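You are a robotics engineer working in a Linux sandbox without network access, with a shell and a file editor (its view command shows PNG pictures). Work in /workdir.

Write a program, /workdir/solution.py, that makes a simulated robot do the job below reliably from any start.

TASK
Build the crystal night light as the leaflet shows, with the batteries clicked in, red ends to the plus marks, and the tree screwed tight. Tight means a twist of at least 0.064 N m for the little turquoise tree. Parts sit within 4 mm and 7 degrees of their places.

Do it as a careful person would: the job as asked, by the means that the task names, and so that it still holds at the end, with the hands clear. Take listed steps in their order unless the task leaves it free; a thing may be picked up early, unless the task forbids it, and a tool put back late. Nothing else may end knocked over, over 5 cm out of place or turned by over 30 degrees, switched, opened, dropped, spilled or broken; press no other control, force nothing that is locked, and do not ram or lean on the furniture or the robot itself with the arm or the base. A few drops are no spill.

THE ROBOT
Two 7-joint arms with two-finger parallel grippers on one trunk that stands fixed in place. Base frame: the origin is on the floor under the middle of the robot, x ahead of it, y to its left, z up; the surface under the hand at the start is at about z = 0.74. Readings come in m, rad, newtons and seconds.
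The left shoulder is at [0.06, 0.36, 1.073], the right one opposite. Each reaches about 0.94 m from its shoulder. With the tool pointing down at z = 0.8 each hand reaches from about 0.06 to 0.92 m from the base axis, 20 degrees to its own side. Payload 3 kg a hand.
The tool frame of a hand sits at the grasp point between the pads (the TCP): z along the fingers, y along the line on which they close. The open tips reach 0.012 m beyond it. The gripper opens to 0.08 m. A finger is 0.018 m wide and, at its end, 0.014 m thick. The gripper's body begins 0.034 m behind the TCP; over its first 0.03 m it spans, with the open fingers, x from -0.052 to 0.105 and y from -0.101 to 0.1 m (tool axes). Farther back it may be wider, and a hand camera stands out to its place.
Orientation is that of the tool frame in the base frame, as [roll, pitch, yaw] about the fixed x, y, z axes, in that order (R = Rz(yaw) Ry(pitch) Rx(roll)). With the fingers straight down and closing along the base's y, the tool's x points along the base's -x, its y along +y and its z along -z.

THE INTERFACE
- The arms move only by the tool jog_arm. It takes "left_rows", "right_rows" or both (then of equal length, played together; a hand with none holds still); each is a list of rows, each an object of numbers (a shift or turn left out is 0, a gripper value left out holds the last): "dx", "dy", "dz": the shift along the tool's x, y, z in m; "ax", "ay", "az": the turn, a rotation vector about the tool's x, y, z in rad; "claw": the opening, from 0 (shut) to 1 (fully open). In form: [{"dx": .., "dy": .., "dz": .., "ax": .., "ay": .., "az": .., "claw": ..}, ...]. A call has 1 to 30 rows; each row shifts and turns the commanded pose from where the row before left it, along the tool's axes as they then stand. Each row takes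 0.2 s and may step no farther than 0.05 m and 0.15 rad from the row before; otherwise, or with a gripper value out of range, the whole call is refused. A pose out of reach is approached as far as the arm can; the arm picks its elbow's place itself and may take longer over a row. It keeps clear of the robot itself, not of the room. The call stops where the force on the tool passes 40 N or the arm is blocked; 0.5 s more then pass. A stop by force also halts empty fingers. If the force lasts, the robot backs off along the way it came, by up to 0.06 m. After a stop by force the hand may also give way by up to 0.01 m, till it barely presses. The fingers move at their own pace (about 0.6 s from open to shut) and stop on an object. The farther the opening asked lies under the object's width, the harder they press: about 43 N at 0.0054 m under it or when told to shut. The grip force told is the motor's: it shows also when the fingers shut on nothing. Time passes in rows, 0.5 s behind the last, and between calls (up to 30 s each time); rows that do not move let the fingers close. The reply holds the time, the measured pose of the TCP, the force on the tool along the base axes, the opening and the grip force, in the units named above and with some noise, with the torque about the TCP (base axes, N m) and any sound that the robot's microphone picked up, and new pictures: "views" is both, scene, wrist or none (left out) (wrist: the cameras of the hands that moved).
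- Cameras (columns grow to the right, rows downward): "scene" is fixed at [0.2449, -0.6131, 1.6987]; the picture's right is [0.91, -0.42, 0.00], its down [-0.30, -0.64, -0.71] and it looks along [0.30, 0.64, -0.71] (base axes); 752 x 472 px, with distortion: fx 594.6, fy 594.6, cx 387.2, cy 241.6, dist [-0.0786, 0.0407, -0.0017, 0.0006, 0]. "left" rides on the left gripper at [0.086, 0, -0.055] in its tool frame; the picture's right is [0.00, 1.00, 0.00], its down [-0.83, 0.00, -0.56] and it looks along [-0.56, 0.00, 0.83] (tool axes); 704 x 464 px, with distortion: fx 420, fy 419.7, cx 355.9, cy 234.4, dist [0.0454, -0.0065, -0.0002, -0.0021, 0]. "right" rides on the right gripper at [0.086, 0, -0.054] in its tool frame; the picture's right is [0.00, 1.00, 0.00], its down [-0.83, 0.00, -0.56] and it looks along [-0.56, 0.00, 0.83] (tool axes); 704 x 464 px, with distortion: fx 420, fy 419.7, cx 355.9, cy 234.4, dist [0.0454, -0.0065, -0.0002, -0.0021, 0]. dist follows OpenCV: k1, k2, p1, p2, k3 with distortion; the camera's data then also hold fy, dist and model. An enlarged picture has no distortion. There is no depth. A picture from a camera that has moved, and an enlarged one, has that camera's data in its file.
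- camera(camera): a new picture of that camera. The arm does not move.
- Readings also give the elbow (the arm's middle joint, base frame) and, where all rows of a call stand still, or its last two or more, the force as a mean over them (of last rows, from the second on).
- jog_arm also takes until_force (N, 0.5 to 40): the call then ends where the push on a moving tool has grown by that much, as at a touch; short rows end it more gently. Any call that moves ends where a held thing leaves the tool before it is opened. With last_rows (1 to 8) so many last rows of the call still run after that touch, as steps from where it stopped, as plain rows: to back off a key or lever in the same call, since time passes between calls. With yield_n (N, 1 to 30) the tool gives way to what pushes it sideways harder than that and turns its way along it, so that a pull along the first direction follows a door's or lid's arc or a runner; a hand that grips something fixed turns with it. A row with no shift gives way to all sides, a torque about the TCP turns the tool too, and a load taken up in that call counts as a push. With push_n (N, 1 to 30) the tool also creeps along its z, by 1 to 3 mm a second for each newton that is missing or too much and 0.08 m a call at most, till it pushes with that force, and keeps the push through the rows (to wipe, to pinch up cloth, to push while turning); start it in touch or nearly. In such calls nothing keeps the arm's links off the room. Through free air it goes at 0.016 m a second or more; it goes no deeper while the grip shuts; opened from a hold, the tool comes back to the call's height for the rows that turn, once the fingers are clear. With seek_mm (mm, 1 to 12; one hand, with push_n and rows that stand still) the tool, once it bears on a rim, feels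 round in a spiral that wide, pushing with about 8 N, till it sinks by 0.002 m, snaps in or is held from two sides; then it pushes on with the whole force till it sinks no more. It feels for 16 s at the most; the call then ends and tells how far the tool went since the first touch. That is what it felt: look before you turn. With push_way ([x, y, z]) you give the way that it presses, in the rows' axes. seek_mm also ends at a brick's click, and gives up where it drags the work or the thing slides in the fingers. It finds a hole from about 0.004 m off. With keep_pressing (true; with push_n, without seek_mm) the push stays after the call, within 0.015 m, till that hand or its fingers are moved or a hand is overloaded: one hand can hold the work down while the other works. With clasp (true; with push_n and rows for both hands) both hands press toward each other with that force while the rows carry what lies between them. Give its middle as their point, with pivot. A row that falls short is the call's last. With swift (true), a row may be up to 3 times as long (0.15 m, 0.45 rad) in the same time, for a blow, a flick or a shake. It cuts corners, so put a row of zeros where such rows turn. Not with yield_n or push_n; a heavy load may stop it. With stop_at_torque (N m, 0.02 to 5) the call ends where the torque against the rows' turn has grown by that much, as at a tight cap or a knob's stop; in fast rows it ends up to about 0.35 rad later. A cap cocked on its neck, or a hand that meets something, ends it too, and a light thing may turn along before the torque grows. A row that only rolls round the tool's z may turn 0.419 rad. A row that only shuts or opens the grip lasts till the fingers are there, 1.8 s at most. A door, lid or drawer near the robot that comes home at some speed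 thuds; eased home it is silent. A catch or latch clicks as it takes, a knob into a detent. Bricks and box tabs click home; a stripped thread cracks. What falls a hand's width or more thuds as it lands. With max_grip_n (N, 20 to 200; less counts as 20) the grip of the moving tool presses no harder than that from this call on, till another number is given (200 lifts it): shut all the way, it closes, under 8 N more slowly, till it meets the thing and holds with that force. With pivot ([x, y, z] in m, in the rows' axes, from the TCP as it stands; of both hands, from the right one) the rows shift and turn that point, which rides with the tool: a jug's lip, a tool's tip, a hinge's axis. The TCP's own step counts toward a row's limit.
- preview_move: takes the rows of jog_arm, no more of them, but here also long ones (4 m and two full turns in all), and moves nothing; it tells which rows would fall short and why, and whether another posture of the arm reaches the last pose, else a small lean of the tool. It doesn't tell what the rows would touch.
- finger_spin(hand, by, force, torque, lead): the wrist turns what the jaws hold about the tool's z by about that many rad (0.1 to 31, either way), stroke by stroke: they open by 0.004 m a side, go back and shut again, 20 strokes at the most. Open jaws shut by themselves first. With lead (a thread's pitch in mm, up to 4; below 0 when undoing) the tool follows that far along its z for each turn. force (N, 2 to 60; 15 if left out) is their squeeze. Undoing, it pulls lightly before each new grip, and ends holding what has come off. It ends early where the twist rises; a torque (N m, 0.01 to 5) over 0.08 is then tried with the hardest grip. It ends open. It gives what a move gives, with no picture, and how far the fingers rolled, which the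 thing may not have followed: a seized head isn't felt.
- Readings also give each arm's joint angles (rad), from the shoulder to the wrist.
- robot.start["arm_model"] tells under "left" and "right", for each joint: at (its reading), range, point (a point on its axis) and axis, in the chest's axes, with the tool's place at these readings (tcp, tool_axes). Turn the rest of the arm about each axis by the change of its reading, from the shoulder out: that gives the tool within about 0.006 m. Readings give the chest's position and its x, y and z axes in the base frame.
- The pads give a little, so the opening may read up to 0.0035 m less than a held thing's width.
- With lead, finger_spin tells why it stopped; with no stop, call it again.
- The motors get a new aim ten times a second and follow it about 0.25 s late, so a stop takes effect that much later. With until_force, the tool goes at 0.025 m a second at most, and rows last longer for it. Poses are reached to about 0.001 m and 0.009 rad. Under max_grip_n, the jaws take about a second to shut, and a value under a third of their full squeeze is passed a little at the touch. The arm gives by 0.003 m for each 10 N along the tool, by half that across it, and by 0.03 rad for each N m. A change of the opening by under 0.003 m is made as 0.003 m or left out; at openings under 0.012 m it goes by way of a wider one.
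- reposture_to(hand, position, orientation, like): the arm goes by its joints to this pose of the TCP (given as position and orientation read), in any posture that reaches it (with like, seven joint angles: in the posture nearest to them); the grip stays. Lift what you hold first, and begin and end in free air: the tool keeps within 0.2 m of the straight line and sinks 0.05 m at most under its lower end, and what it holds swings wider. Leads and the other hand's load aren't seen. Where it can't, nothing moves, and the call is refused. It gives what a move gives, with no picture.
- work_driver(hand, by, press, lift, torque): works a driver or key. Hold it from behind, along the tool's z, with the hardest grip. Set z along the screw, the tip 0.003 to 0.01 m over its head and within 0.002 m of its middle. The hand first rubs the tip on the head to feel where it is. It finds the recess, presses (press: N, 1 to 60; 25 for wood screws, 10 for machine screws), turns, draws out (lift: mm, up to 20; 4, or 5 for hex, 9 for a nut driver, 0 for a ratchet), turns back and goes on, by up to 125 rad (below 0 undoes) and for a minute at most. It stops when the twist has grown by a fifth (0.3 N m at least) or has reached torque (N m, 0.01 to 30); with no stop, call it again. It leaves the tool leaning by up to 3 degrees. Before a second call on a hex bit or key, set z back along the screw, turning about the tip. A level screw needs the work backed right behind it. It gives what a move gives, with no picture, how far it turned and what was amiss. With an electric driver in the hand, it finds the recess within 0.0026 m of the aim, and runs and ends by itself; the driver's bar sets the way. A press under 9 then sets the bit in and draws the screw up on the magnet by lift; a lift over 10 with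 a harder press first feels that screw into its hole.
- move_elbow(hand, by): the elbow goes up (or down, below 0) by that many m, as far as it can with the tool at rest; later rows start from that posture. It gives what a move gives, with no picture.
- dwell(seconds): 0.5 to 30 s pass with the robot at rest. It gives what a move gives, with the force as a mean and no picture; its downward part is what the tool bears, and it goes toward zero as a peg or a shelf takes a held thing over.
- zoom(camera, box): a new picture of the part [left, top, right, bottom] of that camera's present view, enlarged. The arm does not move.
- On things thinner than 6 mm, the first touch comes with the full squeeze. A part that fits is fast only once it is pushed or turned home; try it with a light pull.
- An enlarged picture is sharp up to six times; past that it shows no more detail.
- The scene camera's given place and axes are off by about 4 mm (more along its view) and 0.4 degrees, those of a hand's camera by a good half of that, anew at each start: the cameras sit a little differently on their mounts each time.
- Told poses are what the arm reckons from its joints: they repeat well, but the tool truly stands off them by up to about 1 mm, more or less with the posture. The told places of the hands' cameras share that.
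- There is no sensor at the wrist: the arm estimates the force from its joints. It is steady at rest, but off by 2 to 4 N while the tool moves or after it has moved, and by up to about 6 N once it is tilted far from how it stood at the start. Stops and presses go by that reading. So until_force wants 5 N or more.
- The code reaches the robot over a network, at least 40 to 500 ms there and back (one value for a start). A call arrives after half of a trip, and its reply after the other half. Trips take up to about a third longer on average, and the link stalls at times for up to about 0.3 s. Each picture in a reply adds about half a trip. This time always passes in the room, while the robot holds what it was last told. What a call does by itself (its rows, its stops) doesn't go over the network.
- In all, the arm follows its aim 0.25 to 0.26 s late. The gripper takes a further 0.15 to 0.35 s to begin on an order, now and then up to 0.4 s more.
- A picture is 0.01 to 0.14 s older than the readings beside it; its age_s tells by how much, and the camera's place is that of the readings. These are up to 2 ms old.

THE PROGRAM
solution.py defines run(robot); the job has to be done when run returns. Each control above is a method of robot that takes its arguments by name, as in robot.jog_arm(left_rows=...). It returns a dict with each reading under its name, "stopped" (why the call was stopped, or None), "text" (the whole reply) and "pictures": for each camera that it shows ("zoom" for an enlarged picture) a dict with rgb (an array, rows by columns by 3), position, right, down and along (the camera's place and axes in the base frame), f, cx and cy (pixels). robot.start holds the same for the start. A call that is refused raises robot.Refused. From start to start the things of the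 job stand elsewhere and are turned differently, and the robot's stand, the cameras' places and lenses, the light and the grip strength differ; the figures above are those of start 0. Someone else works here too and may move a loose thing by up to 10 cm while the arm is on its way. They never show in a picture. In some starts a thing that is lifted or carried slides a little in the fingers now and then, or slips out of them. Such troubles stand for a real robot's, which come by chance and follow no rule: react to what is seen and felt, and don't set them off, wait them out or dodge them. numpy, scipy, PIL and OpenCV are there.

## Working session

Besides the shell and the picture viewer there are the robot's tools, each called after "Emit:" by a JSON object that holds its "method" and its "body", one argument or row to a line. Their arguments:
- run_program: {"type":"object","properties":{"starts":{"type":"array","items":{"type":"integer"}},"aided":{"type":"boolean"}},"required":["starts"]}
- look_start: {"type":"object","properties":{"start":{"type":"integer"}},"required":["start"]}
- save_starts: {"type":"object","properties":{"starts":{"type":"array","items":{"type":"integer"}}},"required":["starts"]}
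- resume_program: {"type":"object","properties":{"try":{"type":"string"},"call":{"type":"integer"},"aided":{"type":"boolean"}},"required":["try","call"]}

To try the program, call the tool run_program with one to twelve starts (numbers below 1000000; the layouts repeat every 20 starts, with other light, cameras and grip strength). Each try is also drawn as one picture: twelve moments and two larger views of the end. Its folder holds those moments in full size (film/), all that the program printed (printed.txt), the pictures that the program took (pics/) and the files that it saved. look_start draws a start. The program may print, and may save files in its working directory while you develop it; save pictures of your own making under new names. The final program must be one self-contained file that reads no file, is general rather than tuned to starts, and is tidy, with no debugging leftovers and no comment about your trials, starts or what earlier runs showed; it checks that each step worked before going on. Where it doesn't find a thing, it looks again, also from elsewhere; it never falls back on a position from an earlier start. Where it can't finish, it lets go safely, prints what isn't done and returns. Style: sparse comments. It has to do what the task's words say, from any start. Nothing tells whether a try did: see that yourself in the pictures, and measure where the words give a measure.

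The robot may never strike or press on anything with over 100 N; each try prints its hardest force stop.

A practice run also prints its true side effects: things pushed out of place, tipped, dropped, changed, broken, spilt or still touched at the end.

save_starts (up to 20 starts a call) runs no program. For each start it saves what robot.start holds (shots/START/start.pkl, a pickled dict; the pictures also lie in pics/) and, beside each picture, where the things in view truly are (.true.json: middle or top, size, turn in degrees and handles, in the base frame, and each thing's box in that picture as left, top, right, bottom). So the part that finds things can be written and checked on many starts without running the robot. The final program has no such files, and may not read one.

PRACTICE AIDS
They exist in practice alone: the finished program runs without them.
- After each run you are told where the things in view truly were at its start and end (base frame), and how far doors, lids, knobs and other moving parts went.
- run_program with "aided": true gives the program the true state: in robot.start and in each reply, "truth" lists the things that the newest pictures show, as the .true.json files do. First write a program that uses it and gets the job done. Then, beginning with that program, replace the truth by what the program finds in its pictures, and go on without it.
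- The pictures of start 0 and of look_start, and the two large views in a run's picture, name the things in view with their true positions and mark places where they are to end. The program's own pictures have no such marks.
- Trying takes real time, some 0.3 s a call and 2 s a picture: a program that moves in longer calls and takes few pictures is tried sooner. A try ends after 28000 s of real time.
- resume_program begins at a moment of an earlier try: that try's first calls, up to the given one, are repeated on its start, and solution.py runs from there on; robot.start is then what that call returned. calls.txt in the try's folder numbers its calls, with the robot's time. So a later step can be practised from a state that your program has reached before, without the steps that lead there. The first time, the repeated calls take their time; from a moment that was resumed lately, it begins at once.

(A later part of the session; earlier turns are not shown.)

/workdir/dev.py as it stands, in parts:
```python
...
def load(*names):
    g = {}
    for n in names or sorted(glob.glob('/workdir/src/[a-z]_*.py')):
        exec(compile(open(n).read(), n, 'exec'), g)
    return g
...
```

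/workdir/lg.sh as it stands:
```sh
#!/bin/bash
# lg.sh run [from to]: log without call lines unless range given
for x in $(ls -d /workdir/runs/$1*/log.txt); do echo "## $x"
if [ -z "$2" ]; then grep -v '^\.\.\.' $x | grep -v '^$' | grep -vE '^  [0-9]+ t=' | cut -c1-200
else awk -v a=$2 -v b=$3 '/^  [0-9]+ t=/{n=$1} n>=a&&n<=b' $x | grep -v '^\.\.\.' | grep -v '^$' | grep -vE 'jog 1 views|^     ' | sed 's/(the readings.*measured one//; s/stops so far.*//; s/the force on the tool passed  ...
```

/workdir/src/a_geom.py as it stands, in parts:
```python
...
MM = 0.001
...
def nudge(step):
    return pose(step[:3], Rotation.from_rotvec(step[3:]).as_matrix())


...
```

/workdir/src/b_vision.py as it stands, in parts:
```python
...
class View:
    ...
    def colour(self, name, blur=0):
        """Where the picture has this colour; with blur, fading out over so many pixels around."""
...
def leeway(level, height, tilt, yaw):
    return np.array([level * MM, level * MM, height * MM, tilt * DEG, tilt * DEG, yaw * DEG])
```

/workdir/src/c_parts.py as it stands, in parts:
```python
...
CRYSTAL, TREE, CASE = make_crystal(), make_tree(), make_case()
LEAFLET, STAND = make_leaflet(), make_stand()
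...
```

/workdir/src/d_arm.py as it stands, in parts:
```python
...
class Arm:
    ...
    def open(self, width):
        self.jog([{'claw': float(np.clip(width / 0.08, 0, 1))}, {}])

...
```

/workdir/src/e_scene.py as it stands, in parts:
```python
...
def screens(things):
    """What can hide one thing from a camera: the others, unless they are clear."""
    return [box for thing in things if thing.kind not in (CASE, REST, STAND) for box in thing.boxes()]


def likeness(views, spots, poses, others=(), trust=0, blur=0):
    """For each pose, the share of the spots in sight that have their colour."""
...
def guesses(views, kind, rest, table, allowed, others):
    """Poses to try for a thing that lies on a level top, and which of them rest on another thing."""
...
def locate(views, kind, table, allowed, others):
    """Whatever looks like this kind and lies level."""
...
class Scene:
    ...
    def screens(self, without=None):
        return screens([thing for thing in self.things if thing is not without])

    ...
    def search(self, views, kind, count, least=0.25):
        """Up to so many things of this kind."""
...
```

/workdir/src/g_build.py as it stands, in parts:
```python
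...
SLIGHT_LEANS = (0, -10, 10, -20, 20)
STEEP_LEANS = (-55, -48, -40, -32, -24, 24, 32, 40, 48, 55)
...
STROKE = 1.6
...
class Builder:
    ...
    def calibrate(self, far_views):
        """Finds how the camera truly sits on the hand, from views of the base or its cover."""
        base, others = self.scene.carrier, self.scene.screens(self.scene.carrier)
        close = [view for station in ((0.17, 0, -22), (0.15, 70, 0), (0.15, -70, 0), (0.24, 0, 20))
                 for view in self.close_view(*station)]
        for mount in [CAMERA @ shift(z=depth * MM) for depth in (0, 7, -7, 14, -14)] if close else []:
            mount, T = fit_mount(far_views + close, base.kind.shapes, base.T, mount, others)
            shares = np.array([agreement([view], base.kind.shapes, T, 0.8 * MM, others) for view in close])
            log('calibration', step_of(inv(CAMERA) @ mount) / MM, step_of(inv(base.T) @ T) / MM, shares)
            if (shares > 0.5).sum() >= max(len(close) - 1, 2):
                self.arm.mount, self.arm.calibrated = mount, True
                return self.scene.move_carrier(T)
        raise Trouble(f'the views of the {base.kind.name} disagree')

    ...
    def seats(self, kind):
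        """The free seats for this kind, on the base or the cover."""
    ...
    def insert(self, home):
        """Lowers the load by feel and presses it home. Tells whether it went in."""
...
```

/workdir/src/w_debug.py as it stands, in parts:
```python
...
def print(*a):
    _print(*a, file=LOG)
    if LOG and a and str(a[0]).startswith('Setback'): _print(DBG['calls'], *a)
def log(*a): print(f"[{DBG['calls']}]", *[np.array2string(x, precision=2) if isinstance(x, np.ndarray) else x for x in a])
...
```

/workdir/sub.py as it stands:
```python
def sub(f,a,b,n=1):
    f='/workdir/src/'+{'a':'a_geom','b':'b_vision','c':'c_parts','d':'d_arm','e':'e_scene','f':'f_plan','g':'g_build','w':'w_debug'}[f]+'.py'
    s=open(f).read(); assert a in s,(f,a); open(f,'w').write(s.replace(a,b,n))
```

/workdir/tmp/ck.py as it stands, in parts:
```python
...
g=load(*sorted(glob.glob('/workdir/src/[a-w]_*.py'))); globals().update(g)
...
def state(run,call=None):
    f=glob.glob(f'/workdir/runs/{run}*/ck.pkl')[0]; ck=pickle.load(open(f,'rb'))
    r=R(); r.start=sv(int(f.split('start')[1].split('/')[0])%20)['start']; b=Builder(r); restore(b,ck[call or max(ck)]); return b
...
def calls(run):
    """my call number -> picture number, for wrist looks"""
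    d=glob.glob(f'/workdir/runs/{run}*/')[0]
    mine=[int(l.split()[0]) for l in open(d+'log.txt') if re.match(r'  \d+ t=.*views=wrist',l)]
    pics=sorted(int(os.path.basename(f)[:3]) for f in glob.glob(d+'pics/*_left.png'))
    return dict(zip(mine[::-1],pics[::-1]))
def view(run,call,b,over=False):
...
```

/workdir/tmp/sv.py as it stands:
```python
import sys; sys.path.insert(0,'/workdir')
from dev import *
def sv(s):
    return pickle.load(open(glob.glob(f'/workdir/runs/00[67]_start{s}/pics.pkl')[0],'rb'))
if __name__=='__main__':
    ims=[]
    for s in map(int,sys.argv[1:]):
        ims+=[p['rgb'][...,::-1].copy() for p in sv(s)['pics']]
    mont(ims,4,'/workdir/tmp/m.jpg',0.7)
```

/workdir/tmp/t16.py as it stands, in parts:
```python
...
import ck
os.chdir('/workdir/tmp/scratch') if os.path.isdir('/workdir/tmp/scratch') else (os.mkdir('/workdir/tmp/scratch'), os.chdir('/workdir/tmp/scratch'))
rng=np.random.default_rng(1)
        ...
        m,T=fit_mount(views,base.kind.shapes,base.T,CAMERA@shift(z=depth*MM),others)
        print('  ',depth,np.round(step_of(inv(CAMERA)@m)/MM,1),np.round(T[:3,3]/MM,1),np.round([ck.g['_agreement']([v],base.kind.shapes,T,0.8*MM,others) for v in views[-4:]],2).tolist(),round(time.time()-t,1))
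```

View /workdir/tmp/m.png

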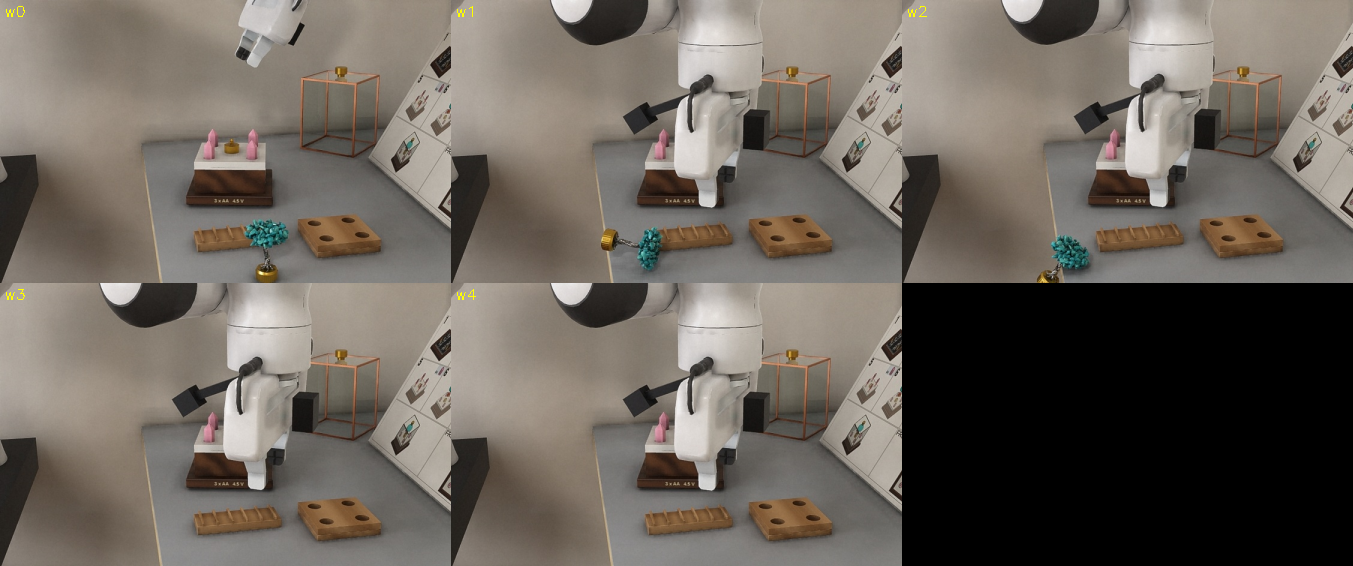

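```bash
cd /workdir && cat > tmp/ed53.py <<'E'
import sys; sys.path.insert(0,'/workdir')
from sub import sub
sub('f', '''# stroke: how far the hand has to roll there.
Errand = namedtuple('Errand', 'goals rise leans slack stroke', defaults=(0,))''',
'''# stroke: how far the hand has to roll there; risks: a cost for each goal.
Errand = namedtuple('Errand', 'goals rise leans slack stroke risks')''')
sub('f', 'total = cost[i] + extra + 0.15', 'total = cost[i] + extra + errand.risks[j] + 0.15')
sub('f', 'order = np.argsort(cost + 0.15', 'order = np.argsort(cost + errand.risks + 0.15')
sub('f', '''        brink = np.maximum(scene.front + 0.13 - spots[:, 0], 0)
        score = np.minimum(room, 0.035) - 0.03 * np.linalg.norm(spots - thing.middle, axis=1) - 0.3 * cramped - 0.15 * brink
''', '''        way = np.linalg.norm(spots - thing.middle, axis=1)
        score = np.minimum(room, 0.035) - 0.03 * way - 0.3 * cramped - 0.15 * scene.brink(spots[:, 0])
''')
sub('e', '''    def propped(self''', '''    def brink(self, x):
        """How far these places reach into the strip from which a thing may roll off the table."""
        return np.maximum(self.front + 0.22 - np.asarray(x), 0)

    def propped(self''')
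sub('g', '''        leans = special.get(thing.kind, SLIGHT_LEANS)
        return Errand(self.seats(thing.kind), fitting.over * MM, leans, fitting.slack * MM, STROKE * (thing.kind is TREE))
''', '''        seats, leans = self.seats(thing.kind), special.get(thing.kind, SLIGHT_LEANS)
        stroke = STROKE if thing.kind is TREE else 0
        return Errand(seats, fitting.over * MM, leans, fitting.slack * MM, stroke, np.zeros(len(seats)))
''')
sub('g', '''            yield Errand(goals, 45 * MM, STEEP_LEANS if tipping else SLIGHT_LEANS + (-32, 32), 12 * MM)
''', '''            leans = STEEP_LEANS if tipping else SLIGHT_LEANS + (-32, 32)
            risks = 20 * self.scene.brink([goal[0, 3] for goal in goals])
            yield Errand(goals, 45 * MM, leans, 12 * MM, 0, risks - risks.min(initial=np.inf))
''')
E
python tmp/ed53.py; cat tmp/dry.py; grep -h -A25 "== take tree" runs/0[34]*/log.txt | grep -c "inspect tree" 
```

```text
"""dry.py parity trials [layouts]: virtual builds. k=0 as found; k>0 one random displacement; k>=10 random layout"""
import sys; sys.path.insert(0,'/workdir/tmp')
from ck import *
_print=g["_print"]; g["log"]=lambda *a: a[0]=="overhang" and setattr(b,"out",b.out+f" OVER{a[1]*1000:.0f}")
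class Dry(Builder):
    def put(self,q): self.arm.q=q; self.arm.T=self.arm.chain.tools(q[None])[0]
    def travel(self,q):
        self.aim=q
        try: self.planner.route(q,self.load)
        except Stuck: pickle.dump((dump(self),self.arm.q,q,self.arm.width),open(f"way_{n}_{k}.pkl","wb")); raise
        self.put(q)
    def overview(self,st):
        s=self.scene; c=np.array([s.front,s.left,s.table]); a,y,h,p=st[0]
        if not self.visit([camera_over(*c+(a+d,-y,h),p-150*min(d,0)) for d in (0,0.04,-0.04,-0.08,-0.12)]): self.out+=' novisit'
    def glance(self): self.overview([(0.19,0.34,0.5,6)])
    def calibrate(self,v):
        base=self.scene.carrier; n=0
        for distance, yaw, lean in ((0.17, 0, -22), (0.15, 70, 0), (0.15, -70, 0), (0.24, 0, 20)):
            n+=self.visit([pose(base.middle) @ turn(Z, yaw * k * DEG) @ turn(Y, lean * k * DEG) @ DOWN @ pose(-CAMERA[:3, 3] - (distance + d) * CAMERA[:3, 2]) for d in (0, 0.06) for k in (1, 0.7, 0.4)])
        self.arm.calibrated=True; self.out+=f' cal{n}'
    def check_crystals(self): self.close_view(0.26,0,30)
    def close_view(self,distance,yaw,lean):
        if not self.visit([pose(self.scene.carrier.middle) @ turn(Z, yaw * k * DEG) @ turn(Y, lean * k * DEG) @ DOWN @ pose(-CAMERA[:3, 3] - (distance + d) * CAMERA[:3, 2]) for d in (0, 0.06) for k in (1, 0.7, 0.4)]): self.out+=' noclose'
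    def sweep(self,plan):
        self.use(plan.planner); self.travel(plan.posture); plan.thing.T=pose(plan.stroke)@plan.thing.T; self.out+=' sweep'
    def survey(self,e=0): self.glance()
    def back_off(self): pass
    def take(self,plan):
        thing=plan.thing; self.use(plan.planner); self.travel(plan.posture); self.n+=1
        if self.n==self.when:
            s=self.scene
            if rng.random()<0.3: thing=s.carrier
            for _ in range(300):
                a=rng.random()*6.28; d=0.04+0.06*rng.random(); T=shift(d*np.cos(a),d*np.sin(a))@pose(thing.middle)@turn(Z,rng.normal(0,0.3))@pose(-thing.middle)@thing.T
                if free(s,thing,T) and not s.propped(thing) or thing is s.carrier and free(s,thing,T):
                    if thing is s.carrier: s.move_carrier(T)
                    else: thing.T=T
                    self.out+=f' [{thing.kind.name[:3]} moved {(thing.middle[:2]*1000).round()}]'; self.use(self.main); self.glance(); return self.take(self.choose(self.due()))
            thing=plan.thing
        self.out+=f' {thing.kind.name[:3]}{plan.cost:.0f}'+'R'*(self.planner is self.helper)
        self.arm.width=self.load_width=plan.width; self.load=Thing(thing.kind,inv(plan.grasp)); self.grip=self.load.T; self.scene.loose.remove(thing)
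        self.put(self.arm.chain.solve(raised(thing.T@plan.grasp,0.04)[None],self.arm.q[None],True)[0][0])
    def set_down(self,goal):
        self.scene.loose.append(Thing(self.load.kind,goal)); self.load=None; self.out+='*'
    def install(self,seat):
        t=Thing(self.load.kind,seat); T=backed(seat@inv(self.load.T),HOVER); self.load=None; s=self.scene
        self.put(self.arm.chain.solve(T[None],self.arm.q[None],True)[0][0])
        if t.kind is COVER: t,s.carrier=s.carrier,Thing(SET_COVER,seat)
        s.fitted.append(t)
def free(s,thing,T):
    P=carry(T,thing.kind.skin)
    bx=[b for t in s.things if t is not thing and not (thing is s.carrier and t in s.fitted) for b in t.boxes()]
    return P[:,0].min()>s.front+0.005 and P[:,1].max()<s.left-0.01 and min(b.gap(P).min() for b in bx)>0.003
D=[pickle.load(open(f'/workdir/tmp/scene{n}.pkl','rb')) for n in range(20)]
def shuffle(s):
    dx=rng.choice([0.22,0.22,0.27,0.32,0.37])-s.front; dy=rng.choice([0.535,0.585,0.635])-s.left
    for t in s.things: t.T=shift(dx,dy)@t.T
    s.front+=dx; s.left+=dy
    todo=sorted([t for t in s.loose if t.kind.holds],key=lambda t:-len(t.kind.skin)); s.loose=[t for t in s.loose if not t.kind.holds]
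    for t in [s.carrier]+todo:
        for _ in range(500):
            d=D[rng.integers(20)]; c=[x for x in d['loose']+[d['carrier']] if KINDS[x[0]] is t.kind]; T=np.array(c[rng.integers(len(c))][1])
            if t.kind is BATTERY: T=along((T[0,3],T[1,3],0.74716),X)
            T=shift(s.front-d['front']+rng.normal(0,0.015),s.left-d['left']+rng.normal(0,0.015))@T
            m=pose(carry(T,t.kind.middle)); T=m@turn(Z,rng.random()*6.28)@inv(m)@T
            if free(s,t,T): break
        t.T=T
        if t is not s.carrier: s.loose.append(t)
g['HELP']=float(os.environ.get('HELP',g['HELP']))
g['report']=lambda *a:None; g['MOST_SETBACKS']=2; g['MOST_MOVES']=22
for n in (map(int,sys.argv[3:]) if sys.argv[3:] else range(int(sys.argv[1]),20,2)):
  for k in eval(sys.argv[2]):
    rng=np.random.default_rng(100*n+k)
    r=R(); r.start=sv(n)['start']; r.Refused=KeyError; b=Dry(r); restore(b,D[n])
    a=b.helper.arm; a.q=a.parked; a.T=a.chain.tools(a.q[None])[0]
    if k>=10: shuffle(b.scene)
    b.n=0; b.out=''; b.when=rng.integers(1,13) if k%10 else -1; t=time.time()
    g['print']=lambda *a: setattr(b,'out',b.out+' <'+' '.join(map(str,a[1:]))+'>')
    b.build()
    _print(n,k,'FAIL' if b.due() else 'ok',f'{time.time()-t:.0f}s',b.out,flush=True)
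    if b.due():
        from topview import topview
        cv2.imwrite(f'/workdir/tmp/fail_{n}_{k}.png',topview(b,f'{n} {k} {b.due().name} front {b.scene.front:.2f}')); pickle.dump(dump(b),open(f'/workdir/tmp/fail_{n}_{k}.pkl','wb'))
166
```

```bash
cd /workdir && W=200 ./lg.sh 041_start72 96 132 | cut -c1-200
```

```text
## /workdir/runs/041_start72/log.txt
  96 t=172.0 jog L2  p=[495.4 179.8 777.9] F=[ 1.6 -0.4  0.1] w=18.0 g=0    
  97 t=173.8 jog L6  p=[495.2 180.4 792. ] F=[ 2.1  1.7 -3.5] w=18.5 g=0    
  98 t=175.2 jog L4  p=[495.  180.5 837.8] F=[ 0.8  1.6 -1.4] w=18.5 g=0  ELBOW=43 room=116 q=0.38,0.23,0.01,2.50,-0.01,0.42,0.15  
  99 t=176.0 jog L1 views=wrist p=[495.2 180.4 837.7] F=[ 1.1  1.8 -1.3] w=18.5 g=0    
[99] seated battery 0.91 [-0.14 -0.18  0.    0.    0.   -0.09]
  100 t=178.0 rep L0  p=[602.8 172.7 966.6] F=[ 1.5  0.7 -0.5] w=18.5 g=0  q=0.33,0.32,-0.01,1.88,0.06,1.18,0.20 way=0.76  
  101 t=179.9 rep L0  p=[ 612.5  195.2 1150.7] F=[1.7 0.9 0.1] w=18.5 g=0  q=0.26,0.41,-0.02,1.26,0.13,1.94,0.26 way=0.76  
  102 t=180.7 jog L1 views=wrist p=[ 612.8  195.  1150.9] F=[ 0.6  0.8 -0.7] w=18.5 g=0    
[102] glance False
[102] == take battery 3.6 [684.45 -90.37 747.16] lean 0 0.0143 0.0303
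  103 t=185.3 rep L0  p=[683.8 -90.4 813.7] F=[1.2 1.8 0.5] w=18.5 g=0  q=0.63,1.04,-0.01,1.10,0.00,1.00,0.75 way=0.95  
  104 t=186.7 jog L2  p=[683.9 -90.2 813.4] F=[1.3 1.8 0.6] w=30.5 g=0    
  105 t=187.5 jog L1 views=wrist p=[683.9 -90.2 813.5] F=[1.4 1.9 0.6] w=30.5 g=0    
[105] inspect battery False [0.79] [-2.21 -0.66  0.   -0.    0.   -0.18]
  106 t=189.5 jog L6  p=[683.  -91.3 780.5] F=[2.4 0.9 0.5] w=30.5 g=0    
  107 t=190.3 jog L1 views=wrist p=[683.  -91.3 780.6] F=[2.2 0.9 0.2] w=30.5 g=0    
[107] inspect battery False [0.76] [ 0.53 -0.2   0.   -0.    0.    0.45]
  108 t=191.8 jog L4 until=9 p=[682.9 -91.4 769.5] F=[2.3 1.1 0.6] w=30.5 g=0    
  109 t=193.8 jog L7 until=9 p=[683.8 -90.8 766.4] F=[1.3 1.  2.5] w=30.5 g=0   row 6: touch 
Setback: the fingers did not get down to the battery
  110 t=195.9 jog L8  p=[682.6 -92.  812.5] F=[ 1.7  0.1 -0.7] w=30.5 g=0    
  111 t=198.8 rep L0  p=[ 578.7 -115.4 1074.1] F=[1.4 1.  0.4] w=30.5 g=0  q=0.46,1.03,0.63,0.53,-0.22,1.96,0.84 way=0.98  
  112 t=200.4 jog L1 views=wrist p=[ 579.  -115.5 1073.8] F=[ 1.4  0.9 -0.2] w=30.5 g=0    
  113 t=202.3 rep L0  p=[ 655.7  -54.9 1087.9] F=[ 0.3  0.4 -0.6] w=30.5 g=0  q=0.57,0.86,0.01,0.69,0.11,1.77,0.59 way=0.62  
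  114 t=203.2 jog L1 views=wrist p=[ 655.7  -55.4 1088.2] F=[-0.2  0.6 -0.8] w=30.5 g=0    
  115 t=204.9 rep L0  p=[ 725.1  265.6 1088.9] F=[ 0.8  0.6 -0.2] w=30.5 g=0  q=0.15,0.55,-0.02,1.20,0.04,1.59,0.13 way=0.51  
  116 t=205.7 jog L1 views=wrist p=[ 725.   265.5 1087.9] F=[2.8 0.  0.1] w=30.5 g=0    
  117 t=207.3 rep L0  p=[ 609.4  225.2 1069.5] F=[0.8 0.5 0.6] w=30.5 g=0  q=0.19,0.40,0.01,1.48,0.10,1.77,0.20 way=0.28  
  118 t=208.1 jog L1 views=wrist p=[ 609.6  225.4 1069.5] F=[0.6 0.5 0.9] w=30.5 g=0    
[118] twins board [1.   0.85] [0.78 0.  ]
[118] twins board [0.25 0.15] [0.43 0.  ]
[118] twins board [0.37 0.28] [0.31 0.  ]
  119 t=214.8 rep L0  p=[ 612.3  194.6 1151.1] F=[ 1.5  0.6 -0.8] w=30.5 g=0  q=0.22,0.41,0.04,1.26,0.12,1.94,0.27 way=0.22  
  120 t=215.6 jog L1 views=wrist p=[ 612.4  194.9 1150.9] F=[ 1.7  0.7 -0.9] w=30.5 g=0    
[120] glance False
[120] == take battery 3.9 [684.26 -90.44 747.16] lean 0 0.0143 0.0303
  121 t=220.2 rep L0  p=[683.9 -91.2 813. ] F=[0.8 1.7 0.2] w=30.5 g=0  q=0.34,1.12,0.49,1.07,-0.51,1.06,0.96 way=0.88  
  122 t=221.2 jog L2  p=[684.2 -90.8 813.4] F=[1.3 0.7 0.6] w=30.5 g=0    
  123 t=222.1 jog L1 views=wrist p=[684.2 -90.8 813.4] F=[1.3 0.6 1.1] w=30.5 g=0    
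[123] inspect battery False [0.78] [-2.31 -0.39  0.   -0.    0.   -0.29]
  124 t=224.0 jog L6  p=[681.7 -90.4 780.2] F=[ 1.7  0.5 -0.1] w=30.5 g=0    
  125 t=224.8 jog L1 views=wrist p=[681.9 -90.3 780.6] F=[1.9 0.5 0. ] w=30.5 g=0    
[125] inspect battery False [0.8] [ 0.02 -0.08  0.    0.   -0.    0.94]
  126 t=226.3 jog L4 until=9 p=[681.7 -90.9 769.2] F=[-0.4  2.   1.4] w=30.5 g=0    
  127 t=228.2 jog L7 until=9 p=[685.3 -92.  764.7] F=[0.8 0.4 0.8] w=30.5 g=0   row 6: touch 
Setback: the fingers did not get down to the battery
  128 t=230.6 jog L9  p=[685.5 -91.2 813.7] F=[ 1.4 -0.2 -1.2] w=30.5 g=0    
  129 t=232.7 rep L0  p=[ 531.9   -5.1 1186.7] F=[0.2 1.1 0.8] w=30.5 g=0  q=0.56,0.36,0.02,1.25,0.21,1.85,0.61 way=0.84  
  130 t=233.6 jog L1 views=wrist p=[ 532.1   -5.3 1186.6] F=[0.9 0.6 1.3] w=30.5 g=0    
  131 t=235.4 rep L0  p=[ 640.3   55.1 1193.3] F=[ 1.1  0.2 -0.9] w=30.5 g=0  q=0.45,0.63,-0.02,0.81,0.14,1.96,0.47 way=0.44  
  132 t=236.2 jog L1 views=wrist p=[ 640.3   55.2 1193.1] F=[ 0.4  0.7 -1.1] w=30.5 g=0    
```

```bash
cd /workdir && grep -n "stand\|leaflet" runs/041_start72/log.txt | head -8; for d in runs/041_*; do echo $d $(grep -m1 "stand m" $d/log.txt); done; python - <<'E'
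import json,glob
for s in range(20):
    for f in glob.glob(f'shots/{s}/pics/*.true.json'):
        t=json.load(open(f)); t=t if isinstance(t,list) else t['things']
        r=[(x['name'][:7],x['centre'],x['size'],x['yaw']) for x in t if x['name'] in ('green sign','shelf rest')]
        if any(x[0]=='green s' for x in r): print(s,r[:3]); break
E
```

```text
48:     leaflet m=0.68 [869.1 104.1 854. ] yaw -4.0 lean 20.0 
180:     leaflet m=0.68 [869.1 104.1 854. ] yaw -4.0 lean 20.0 
181:     leaflet m=0.47 [ 867.5 -440.4  854. ] yaw -0.6 lean 20.0 
223:     leaflet m=0.68 [869.1 104.1 854. ] yaw -4.0 lean 20.0 
224:     leaflet m=0.47 [ 867.5 -440.4  854. ] yaw -0.6 lean 20.0 
225:     stand m=0.70 [ 557.8 -262.7  772. ] yaw -0.1 lean 0.0 
624:     leaflet m=0.68 [869.1 104.1 854. ] yaw -4.0 lean 20.0 
625:     leaflet m=0.47 [ 867.5 -440.4  854. ] yaw -0.6 lean 20.0 
runs/041_start60 stand m=0.80 [ 556.3 -216.9 772. ] yaw -0.2 lean 0.0
runs/041_start61 stand m=0.76 [ 406.6 -217.3 772. ] yaw -0.1 lean 0.0
runs/041_start62 stand m=0.62 [ 407.2 -164.9 772. ] yaw -0.0 lean 0.0
runs/041_start63 stand m=0.76 [ 456.8 -266.9 772. ] yaw -0.2 lean 0.0
runs/041_start64 stand m=0.71 [ 456.2 -266.7 772. ] yaw -0.1 lean 0.0
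runs/041_start65 stand m=0.74 [ 457.4 -266.1 772. ] yaw -0.1 lean 0.0
runs/041_start67 stand m=0.69 [ 408.1 -162.6 772. ] yaw 0.1 lean 0.0
runs/041_start68 stand m=0.77 [ 557.5 -215.7 772. ] yaw 0.0 lean 0.0
runs/041_start69 stand m=0.76 [ 557. -214.3 772. ] yaw -0.1 lean 0.0
runs/041_start70
runs/041_start71 stand m=0.80 [ 457.1 -265.6 772. ] yaw -0.1 lean 0.0
runs/041_start72 stand m=0.70 [ 557.8 -262.7 772. ] yaw -0.1 lean 0.0
1 [('green s', [0.531, -0.215, 0.779], [0.194, 0.004, 0.05], -90.0), ('shelf r', [0.411, -0.215, 0.754], [0.136, 0.27, 0.028], -90.0)]
2 [('green s', [0.531, -0.165, 0.779], [0.194, 0.004, 0.05], -90.0)]
3 [('green s', [0.581, -0.265, 0.779], [0.194, 0.004, 0.05], -90.0)]
4 [('green s', [0.581, -0.265, 0.779], [0.194, 0.004, 0.05], -90.0)]
5 [('green s', [0.581, -0.265, 0.779], [0.194, 0.004, 0.05], -90.0)]
6 [('green s', [0.531, -0.265, 0.779], [0.194, 0.004, 0.05], -90.0)]
7 [('green s', [0.531, -0.165, 0.779], [0.194, 0.004, 0.05], -90.0)]
10 [('green s', [0.631, -0.265, 0.779], [0.194, 0.004, 0.05], -90.0)]
12 [('green s', [0.681, -0.265, 0.779], [0.194, 0.004, 0.05], -90.0), ('shelf r', [0.561, -0.265, 0.754], [0.136, 0.27, 0.028], -90.0)]
13 [('green s', [0.681, -0.265, 0.779], [0.194, 0.004, 0.05], -90.0), ('shelf r', [0.561, -0.265, 0.754], [0.136, 0.27, 0.028], -90.0)]
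15 [('green s', [0.581, -0.265, 0.779], [0.194, 0.004, 0.05], -90.0), ('shelf r', [0.461, -0.265, 0.754], [0.136, 0.27, 0.028], -90.0)]
16 [('green s', [0.531, -0.265, 0.779], [0.194, 0.004, 0.05], -90.0)]
17 [('green s', [0.531, -0.165, 0.779], [0.194, 0.004, 0.05], -90.0)]
18 [('green s', [0.531, -0.215, 0.779], [0.194, 0.004, 0.05], -90.0)]
```

```bash
cd /workdir && cat > tmp/t17.py <<'E'
import sys; sys.path.insert(0,'/workdir/tmp')
from ck import *
import ck
os.chdir('/workdir/tmp/scratch')
ck.g['agreement']=ck.g['_agreement']
for d in sorted(glob.glob('/workdir/runs/041_start*/')+glob.glob('/workdir/runs/034_start*/')+glob.glob('/workdir/runs/031_start*/')):
    run=d.split('/')[-2]
    if len(sys.argv)>1 and not any(a in run for a in sys.argv[1:]) or run=='041_start70': continue
    L=open(d+'log.txt').read().split('\n')
    cal=int([l for l in L if 'calibration' in l][0][1:].split(']')[0])
    looks=[int(l.split()[0]) for l in L if re.match(r'  \d+ t=.*views=wrist',l) and int(l.split()[0])<=cal][2:6]
    b=state(run,cal+1)
    views=[view(run,c,b,True) for c in looks]
    s=b.scene; s.fixed=[];s.loose=[]
    out=[]
    for kind in (STAND,LEAFLET):
        c=sorted(locate(views,kind,s.table,s.allowed,s.screens()),key=lambda t:-t.merit)[:kind.count+1]
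        out+=[f"{kind.name[:2]} {t.merit:.2f} {likeness(views,kind.spots,[t.T])[0]:.2f} {np.round((t.middle-(s.front,s.left,0))[:2]/MM)}" for t in c]
    print(run,' | '.join(out))
    if len(sys.argv)>1:
        cv2.imwrite('/workdir/tmp/m.png',np.vstack([np.hstack([np.clip(v.rgb[...,::-1],0,255),np.repeat(v.colour('pale')[...,None],3,2)*255]) for v in views[2:]]).astype(np.uint8))
E
python tmp/t17.py; python tmp/t17.py 041_start72
```

```text
041_start72 st 0.78 0.90 [ 185. -801.] | st 0.32 0.55 [ 263. -801.] | le 0.69 0.94 [ 497. -431.] | le 0.31 0.85 [ 484. -616.] | le 0.20 0.88 [ 492. -743.]Traceback (most recent call last):
  File "/workdir/tmp/t17.py", line 13, in <module>
    views=[view(run,c,b,True) for c in looks]
           ~~~~^^^^^^^^^^^^^^
  File "/workdir/tmp/ck.py", line 20, in view
    p=pic(run,calls(run)[call]); C=pose(p['position'],Rotation.from_matrix(np.column_stack([p['right'],p['down'],p['along']])).as_matrix())
              ~~~~~~~~~~^^^^^^
KeyError: 8
```

View /workdir/tmp/m.png

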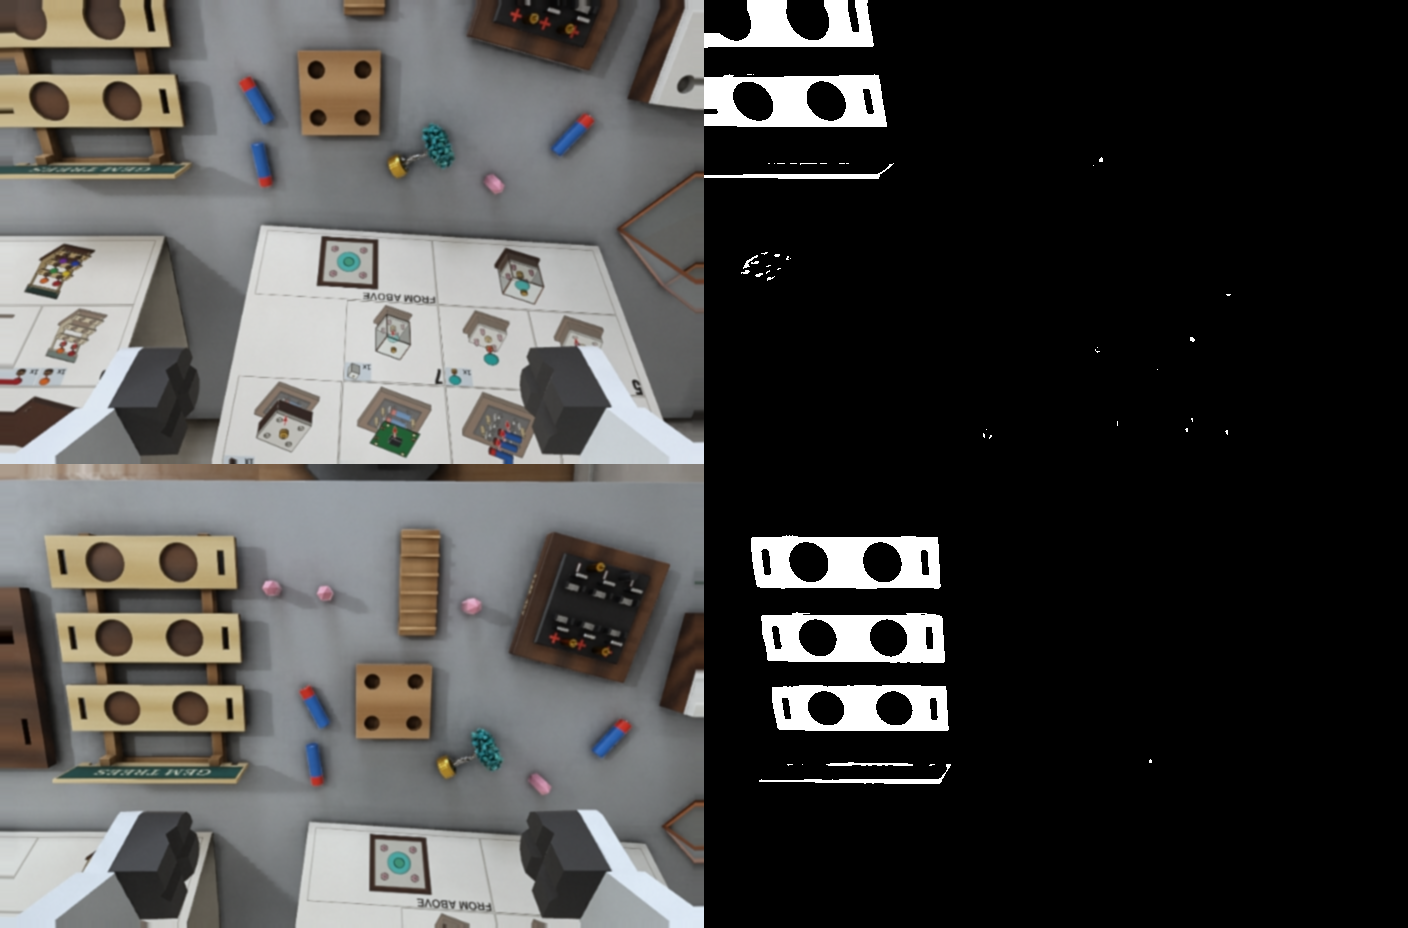

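```bash
cd /workdir && sed -n 1,62p runs/041_start72/log.txt | grep -v "twins\|rep L" | cut -c1-150; cat > tmp/t18.py <<'E'
import sys; sys.path.insert(0,'/workdir/tmp')
from ck import *
import ck
os.chdir('/workdir/tmp/scratch')
ck.g['agreement']=ck.g['_agreement']; ck.g['log']=lambda *a:None
run='041_start72'
d=glob.glob(f'/workdir/runs/{run}*/')[0]
L=open(d+'log.txt').read().split('\n')
cal=int([l for l in L if 'calibration' in l][0][1:].split(']')[0])
looks=[int(l.split()[0]) for l in L if re.match(r'  \d+ t=.*views=wrist',l) and int(l.split()[0])<=cal][2:6]
b=state(run,cal+1); s=b.scene; print(s.front,s.left, state(run,cal-1).scene.front, state(run,cal-1).scene.left)
views=[view(run,c,b,True) for c in looks]
s.fixed=[];s.loose=[]
s.fixed+=s.search(views,LEAFLET,2,0.3)
print([(t.merit,t.middle) for t in s.fixed])
print([(t.merit,t.middle) for t in locate(views,STAND,s.table,s.allowed,s.screens())])
print([(t.merit,t.middle) for t in s.search(views,STAND,1,0.45)])
E
python tmp/t18.py
```

```text
  1 t=1.7 rep R0  p=[ 445.  -505.2 1120.6] F=[-0.8  0.7 -0.2] w=79.9 g=0  q=-0.34,-0.45,-0.01,2.40,-0.01,1.19,-0.35 way=0.59  
  3 t=4.6 jog L1 views=wrist p=[ 410.2  320.  1116.5] F=[ 0.1  0.  -1. ] w=79.9 g=0    
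  6 t=10.0 jog L1 views=wrist p=[ 563.   340.  1129.8] F=[1.3 0.3 0.1] w=79.9 g=0    
  8 t=13.4 jog L1 views=wrist p=[ 557.6  297.1 1136.8] F=[ 1.   1.9 -0.4] w=79.9 g=0    
  11 t=17.6 jog L1 views=wrist p=[ 736.2  336.7 1143.2] F=[ 0.3 -0.2  0.8] w=79.9 g=0    
  13 t=20.1 jog L1 views=wrist p=[ 634.    16.9 1150.6] F=[1.6 1.1 0. ] w=79.9 g=0    
  15 t=22.2 jog L1 views=wrist p=[ 558.   -43.1 1136.2] F=[0.6 0.  1.9] w=79.9 g=0    
  18 t=33.9 jog L1 views=wrist p=[459.9 210.6 839.7] F=[ 1.9  1.4 -1. ] w=79.9 g=0    
  30 t=46.8 jog L1 views=wrist p=[501.6 211.9 832.9] F=[1.5 1.4 1.5] w=79.9 g=0    
  34 t=53.0 jog L1 views=wrist p=[501.3 208.6 833.4] F=[2.4 0.3 0.7] w=79.9 g=0    
  37 t=57.1 jog L1 views=wrist p=[504.1 210.2 916.2] F=[0.5 2.1 0.3] w=79.9 g=0    
[37] calibration [-0.94  1.32  2.88 -1.46  2.67 -1.33  2.48 -0.19  0.    0.    0.    2.66] [0.46 0.93 0.9  0.94]
     leaflet m=0.68 [869.1 104.1 854. ] yaw -4.0 lean 20.0 
     block m=0.93 [606.6   0.5 748.5] yaw 0.1 lean 0.0 
     rest m=0.86 [476.9  25.3 748. ] yaw -0.1 lean 0.0 
     cover m=0.88 [565.6 372.6 775.2] yaw 83.5 lean 0.0 
     case m=0.77 [768.8 422.1 822. ] yaw 44.2 lean 0.0 
     board m=0.72 [434.7 374.9 745.9] yaw 174.1 lean 0.0 
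     tree m=0.81 [669.3  87.6 760.9] yaw 122.3 lean 75.3 
     battery m=0.89 [684.4 -90.4 747.2] yaw 7.1 lean 90.0 
     battery m=0.88 [650.4 258.  747.2] yaw 142.5 lean 90.0 
     battery m=0.81 [612.7 -89.7 747.2] yaw -152.3 lean 90.0 
     crystal m=0.86 [704.7 175.3 758.8] yaw 43.0 lean 0.0 
     crystal m=0.78 [499.8  81.8 758.8] yaw -0.7 lean 0.0 
     crystal m=0.74 [487.  -75.5 758.8] yaw 21.9 lean 0.0 
     crystal m=0.63 [ 481.7 -132.   758.8] yaw 24.1 lean 0.0 
     base m=0.69 [503.6 209.4 764. ] yaw -14.0 lean 0.0 
0.373 0.535 0.369 0.537
[(np.float64(0.6932214672152753), array([0.9, 0.1, 0.9]))]
[(np.float64(0.7836358398156151), array([ 0.6, -0.3,  0.8])), (np.float64(0.2690243566808862), array([ 0.6, -0.2,  0.8])), (np.float64(0.3227475888026347), array([ 0.6, -0.3,  0.8]))]
[(np.float64(0.7836358398156151), array([ 0.6, -0.3,  0.8]))]
```

```bash
cd /workdir && cat >> tmp/t18.py <<'E'
rng=np.random.default_rng(0)
for k in range(25):
    m=b.arm.mount@nudge(rng.normal(size=6)*leeway(0.3,0.3,0.03,0.03))
    for v in views: v.T=v.tool@m
    poses,raised=guesses(views,STAND,np.eye(4),s.table,s.allowed,s.screens())
    sc=likeness(views,STAND.spots,poses); o=np.argsort(-sc,kind='stable')[:4]
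    print(len(poses),[(round(sc[i],2),(poses[i][:2,3]/MM).round().tolist()) for i in o],[(round(t.merit,2),(t.T[:2,3]/MM).round().tolist()) for t in locate(views,STAND,s.table,s.allowed,s.screens())])
E
python tmp/t18.py | sed 's/np.float64//g' | cut -c1-250
```

```text
0.373 0.535 0.369 0.537
[((0.6932214672152753), array([0.9, 0.1, 0.9]))]
[((0.7836358398156151), array([ 0.6, -0.3,  0.8])), ((0.2690243566808862), array([ 0.6, -0.2,  0.8])), ((0.3227475888026347), array([ 0.6, -0.3,  0.8]))]
[((0.7836358398156151), array([ 0.6, -0.3,  0.8]))]
495 [((0.7), [540.0, -265.0]), ((0.57), [533.0, -188.0]), ((0.54), [533.0, -244.0]), ((0.54), [533.0, -237.0])] [((0.79), [535.0, -266.0]), ((0.27), [535.0, -185.0]), ((0.32), [613.0, -266.0])]
495 [((0.79), [540.0, -265.0]), ((0.57), [617.0, -265.0]), ((0.57), [533.0, -188.0]), ((0.54), [533.0, -244.0])] [((0.8), [536.0, -266.0]), ((0.33), [614.0, -266.0]), ((0.27), [536.0, -185.0])]
497 [((0.68), [540.0, -265.0]), ((0.57), [533.0, -188.0]), ((0.54), [533.0, -244.0]), ((0.54), [533.0, -237.0])] [((0.8), [535.0, -267.0]), ((0.27), [535.0, -186.0]), ((0.33), [614.0, -267.0])]
496 [((0.7), [540.0, -265.0]), ((0.57), [533.0, -188.0]), ((0.54), [533.0, -244.0]), ((0.54), [533.0, -237.0])] [((0.79), [535.0, -266.0]), ((0.27), [535.0, -186.0]), ((0.32), [613.0, -266.0])]
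506 [((0.73), [540.0, -265.0]), ((0.57), [533.0, -188.0]), ((0.54), [533.0, -244.0]), ((0.54), [533.0, -237.0])] [((0.79), [536.0, -266.0]), ((0.27), [536.0, -185.0]), ((0.33), [614.0, -266.0])]
491 [((0.7), [540.0, -265.0]), ((0.57), [533.0, -188.0]), ((0.54), [533.0, -244.0]), ((0.54), [533.0, -237.0])] [((0.79), [535.0, -266.0]), ((0.27), [535.0, -186.0]), ((0.32), [613.0, -266.0])]
494 [((0.6), [540.0, -265.0]), ((0.57), [533.0, -188.0]), ((0.54), [533.0, -244.0]), ((0.54), [533.0, -237.0])] [((0.79), [535.0, -266.0]), ((0.27), [535.0, -185.0]), ((0.32), [613.0, -266.0])]
505 [((0.73), [540.0, -265.0]), ((0.68), [533.0, -258.0]), ((0.57), [533.0, -188.0]), ((0.55), [540.0, -258.0])] [((0.76), [536.0, -265.0]), ((0.27), [536.0, -185.0]), ((0.32), [614.0, -265.0])]
493 [((0.79), [540.0, -265.0]), ((0.55), [617.0, -265.0]), ((0.55), [533.0, -258.0]), ((0.55), [540.0, -258.0])] [((0.79), [536.0, -265.0]), ((0.32), [614.0, -265.0]), ((0.28), [536.0, -185.0])]
505 [((0.68), [540.0, -265.0]), ((0.57), [533.0, -188.0]), ((0.54), [533.0, -244.0]), ((0.54), [533.0, -237.0])] [((0.79), [535.0, -266.0]), ((0.27), [535.0, -186.0]), ((0.32), [613.0, -267.0])]
498 [((0.7), [540.0, -265.0]), ((0.57), [533.0, -188.0]), ((0.54), [533.0, -244.0]), ((0.54), [533.0, -237.0])] [((0.75), [535.0, -266.0]), ((0.26), [535.0, -186.0]), ((0.32), [613.0, -266.0])]
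492 [((0.84), [540.0, -265.0]), ((0.57), [540.0, -188.0]), ((0.55), [617.0, -265.0]), ((0.55), [533.0, -258.0])] [((0.78), [536.0, -265.0]), ((0.27), [536.0, -185.0]), ((0.32), [614.0, -265.0])]
503 [((0.73), [540.0, -265.0]), ((0.57), [533.0, -188.0]), ((0.55), [533.0, -258.0]), ((0.54), [533.0, -244.0])] [((0.76), [536.0, -265.0]), ((0.27), [536.0, -185.0]), ((0.32), [613.0, -266.0])]
495 [((0.84), [540.0, -265.0]), ((0.57), [617.0, -265.0]), ((0.57), [540.0, -188.0]), ((0.54), [547.0, -265.0])] [((0.79), [536.0, -266.0]), ((0.33), [614.0, -266.0]), ((0.27), [536.0, -186.0])]
490 [((0.66), [540.0, -265.0]), ((0.57), [533.0, -188.0]), ((0.54), [533.0, -244.0]), ((0.54), [533.0, -237.0])] [((0.79), [535.0, -266.0]), ((0.27), [535.0, -186.0]), ((0.32), [613.0, -266.0])]
499 [((0.76), [540.0, -265.0]), ((0.57), [533.0, -188.0]), ((0.55), [617.0, -265.0]), ((0.54), [533.0, -244.0])] [((0.79), [536.0, -266.0]), ((0.27), [536.0, -185.0]), ((0.33), [614.0, -266.0])]
506 [((0.7), [540.0, -265.0]), ((0.57), [533.0, -188.0]), ((0.54), [533.0, -244.0]), ((0.54), [533.0, -237.0])] [((0.79), [535.0, -266.0]), ((0.27), [535.0, -186.0]), ((0.33), [613.0, -266.0])]
499 [((0.7), [540.0, -265.0]), ((0.57), [533.0, -188.0]), ((0.54), [533.0, -244.0]), ((0.54), [533.0, -237.0])] [((0.79), [535.0, -266.0]), ((0.27), [535.0, -185.0]), ((0.32), [613.0, -266.0])]
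507 [((0.68), [540.0, -265.0]), ((0.57), [533.0, -188.0]), ((0.54), [533.0, -244.0]), ((0.54), [533.0, -237.0])] [((0.79), [535.0, -267.0]), ((0.27), [535.0, -186.0]), ((0.33), [613.0, -267.0])]
496 [((0.65), [540.0, -265.0]), ((0.63), [533.0, -258.0]), ((0.57), [533.0, -188.0]), ((0.54), [533.0, -244.0])] [((0.75), [535.0, -265.0]), ((0.26), [535.0, -185.0]), ((0.32), [613.0, -265.0])]
496 [((0.79), [540.0, -265.0]), ((0.57), [617.0, -265.0]), ((0.54), [547.0, -265.0]), ((0.54), [554.0, -265.0])] [((0.78), [536.0, -266.0]), ((0.32), [614.0, -266.0]), ((0.27), [536.0, -185.0])]
504 [((0.71), [540.0, -265.0]), ((0.57), [533.0, -188.0]), ((0.54), [533.0, -244.0]), ((0.54), [533.0, -237.0])] [((0.8), [536.0, -267.0]), ((0.27), [536.0, -186.0]), ((0.33), [614.0, -267.0])]
506 [((0.7), [540.0, -265.0]), ((0.6), [533.0, -258.0]), ((0.57), [533.0, -188.0]), ((0.54), [533.0, -244.0])] [((0.79), [535.0, -265.0]), ((0.27), [535.0, -185.0]), ((0.32), [613.0, -265.0])]
502 [((0.71), [540.0, -265.0]), ((0.57), [533.0, -188.0]), ((0.54), [533.0, -244.0]), ((0.54), [533.0, -237.0])] [((0.79), [536.0, -266.0]), ((0.27), [536.0, -186.0]), ((0.32), [614.0, -267.0])]
494 [((0.66), [540.0, -265.0]), ((0.57), [533.0, -188.0]), ((0.54), [533.0, -244.0]), ((0.54), [533.0, -237.0])] [((0.8), [535.0, -266.0]), ((0.27), [535.0, -186.0]), ((0.33), [613.0, -266.0])]
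```

```bash
cd /workdir && python - <<'E'
import glob,re,collections
for f in sorted(glob.glob('runs/0[234]*/log.txt')):
    L=open(f).read().split('\n')
    if not any('calibration' in l for l in L[:120]): continue
    k=[i for i,l in enumerate(L) if l.startswith('     ') and ' m=' in l]
    if not k: continue
    i=k[0]; c=collections.Counter(); m={}
    while L[i].startswith('     '): n=L[i].split()[0]; c[n]+=1; m.setdefault(n,[]).append(float(L[i].split()[1][2:])); i+=1
    want=dict(leaflet=2,stand=1,block=1,rest=1,cover=1,case=1,board=1,tree=1,battery=3,crystal=4,base=1)
    miss=[n+str(v-c[n]) for n,v in want.items() if c[n]<v]; low=[(n,min(v)) for n,v in m.items() if min(v)<0.5 and n!='leaflet']
    if miss or low: print(f.split('/')[1],miss,low)
E
ls -d runs/0[234]* | wc -l
```

```text
020_start22 ['leaflet1'] []
020_start24 ['leaflet1'] [('rest', 0.43), ('crystal', 0.49)]
020_start26 ['leaflet1'] []
020_start27 ['leaflet1'] []
020_start29 ['leaflet1'] [('base', 0.34)]
020_start30 ['leaflet1'] []
020_start31 ['leaflet1'] []
020_start32 ['leaflet1'] []
022_start22 ['leaflet1'] [('rest', 0.45)]
022_start26 ['leaflet1'] []
022_start27 ['leaflet1'] []
022_start33 ['leaflet1'] []
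022_start34 ['leaflet1'] [('base', 0.42)]
022_start35 ['leaflet1'] [('base', 0.45)]
023_start27 ['leaflet1'] []
023_start37 [] [('crystal', 0.47), ('base', 0.43)]
023_start38 [] [('rest', 0.42)]
023_start39 [] [('rest', 0.29), ('battery', 0.35), ('crystal', 0.42)]
025_start37 [] [('crystal', 0.37), ('base', 0.43)]
025_start38 [] [('board', 0.49)]
029_start41 [] [('base', 0.36)]
029_start42 ['leaflet1'] []
031_start46 [] [('base', 0.42)]
031_start52 [] [('base', 0.47)]
034_start54 ['leaflet1'] []
034_start56 ['leaflet1'] []
034_start57 ['leaflet1'] []
034_start59 [] [('crystal', 0.47)]
036_start1 ['leaflet1'] []
036_start3 [] [('base', 0.46)]
037_start3 [] [('base', 0.45)]
041_start61 ['leaflet1'] []
041_start62 ['leaflet1', 'stand1'] []
041_start65 ['leaflet1'] []
041_start67 ['leaflet1'] [('battery', 0.48)]
041_start70 ['leaflet2', 'stand1', 'block1', 'rest1'] [('battery', 0.0), ('crystal', 0.0), ('base', 0.34)]
041_start71 ['leaflet1'] [('base', 0.38)]
041_start72 ['leaflet1', 'stand1'] []
78
```

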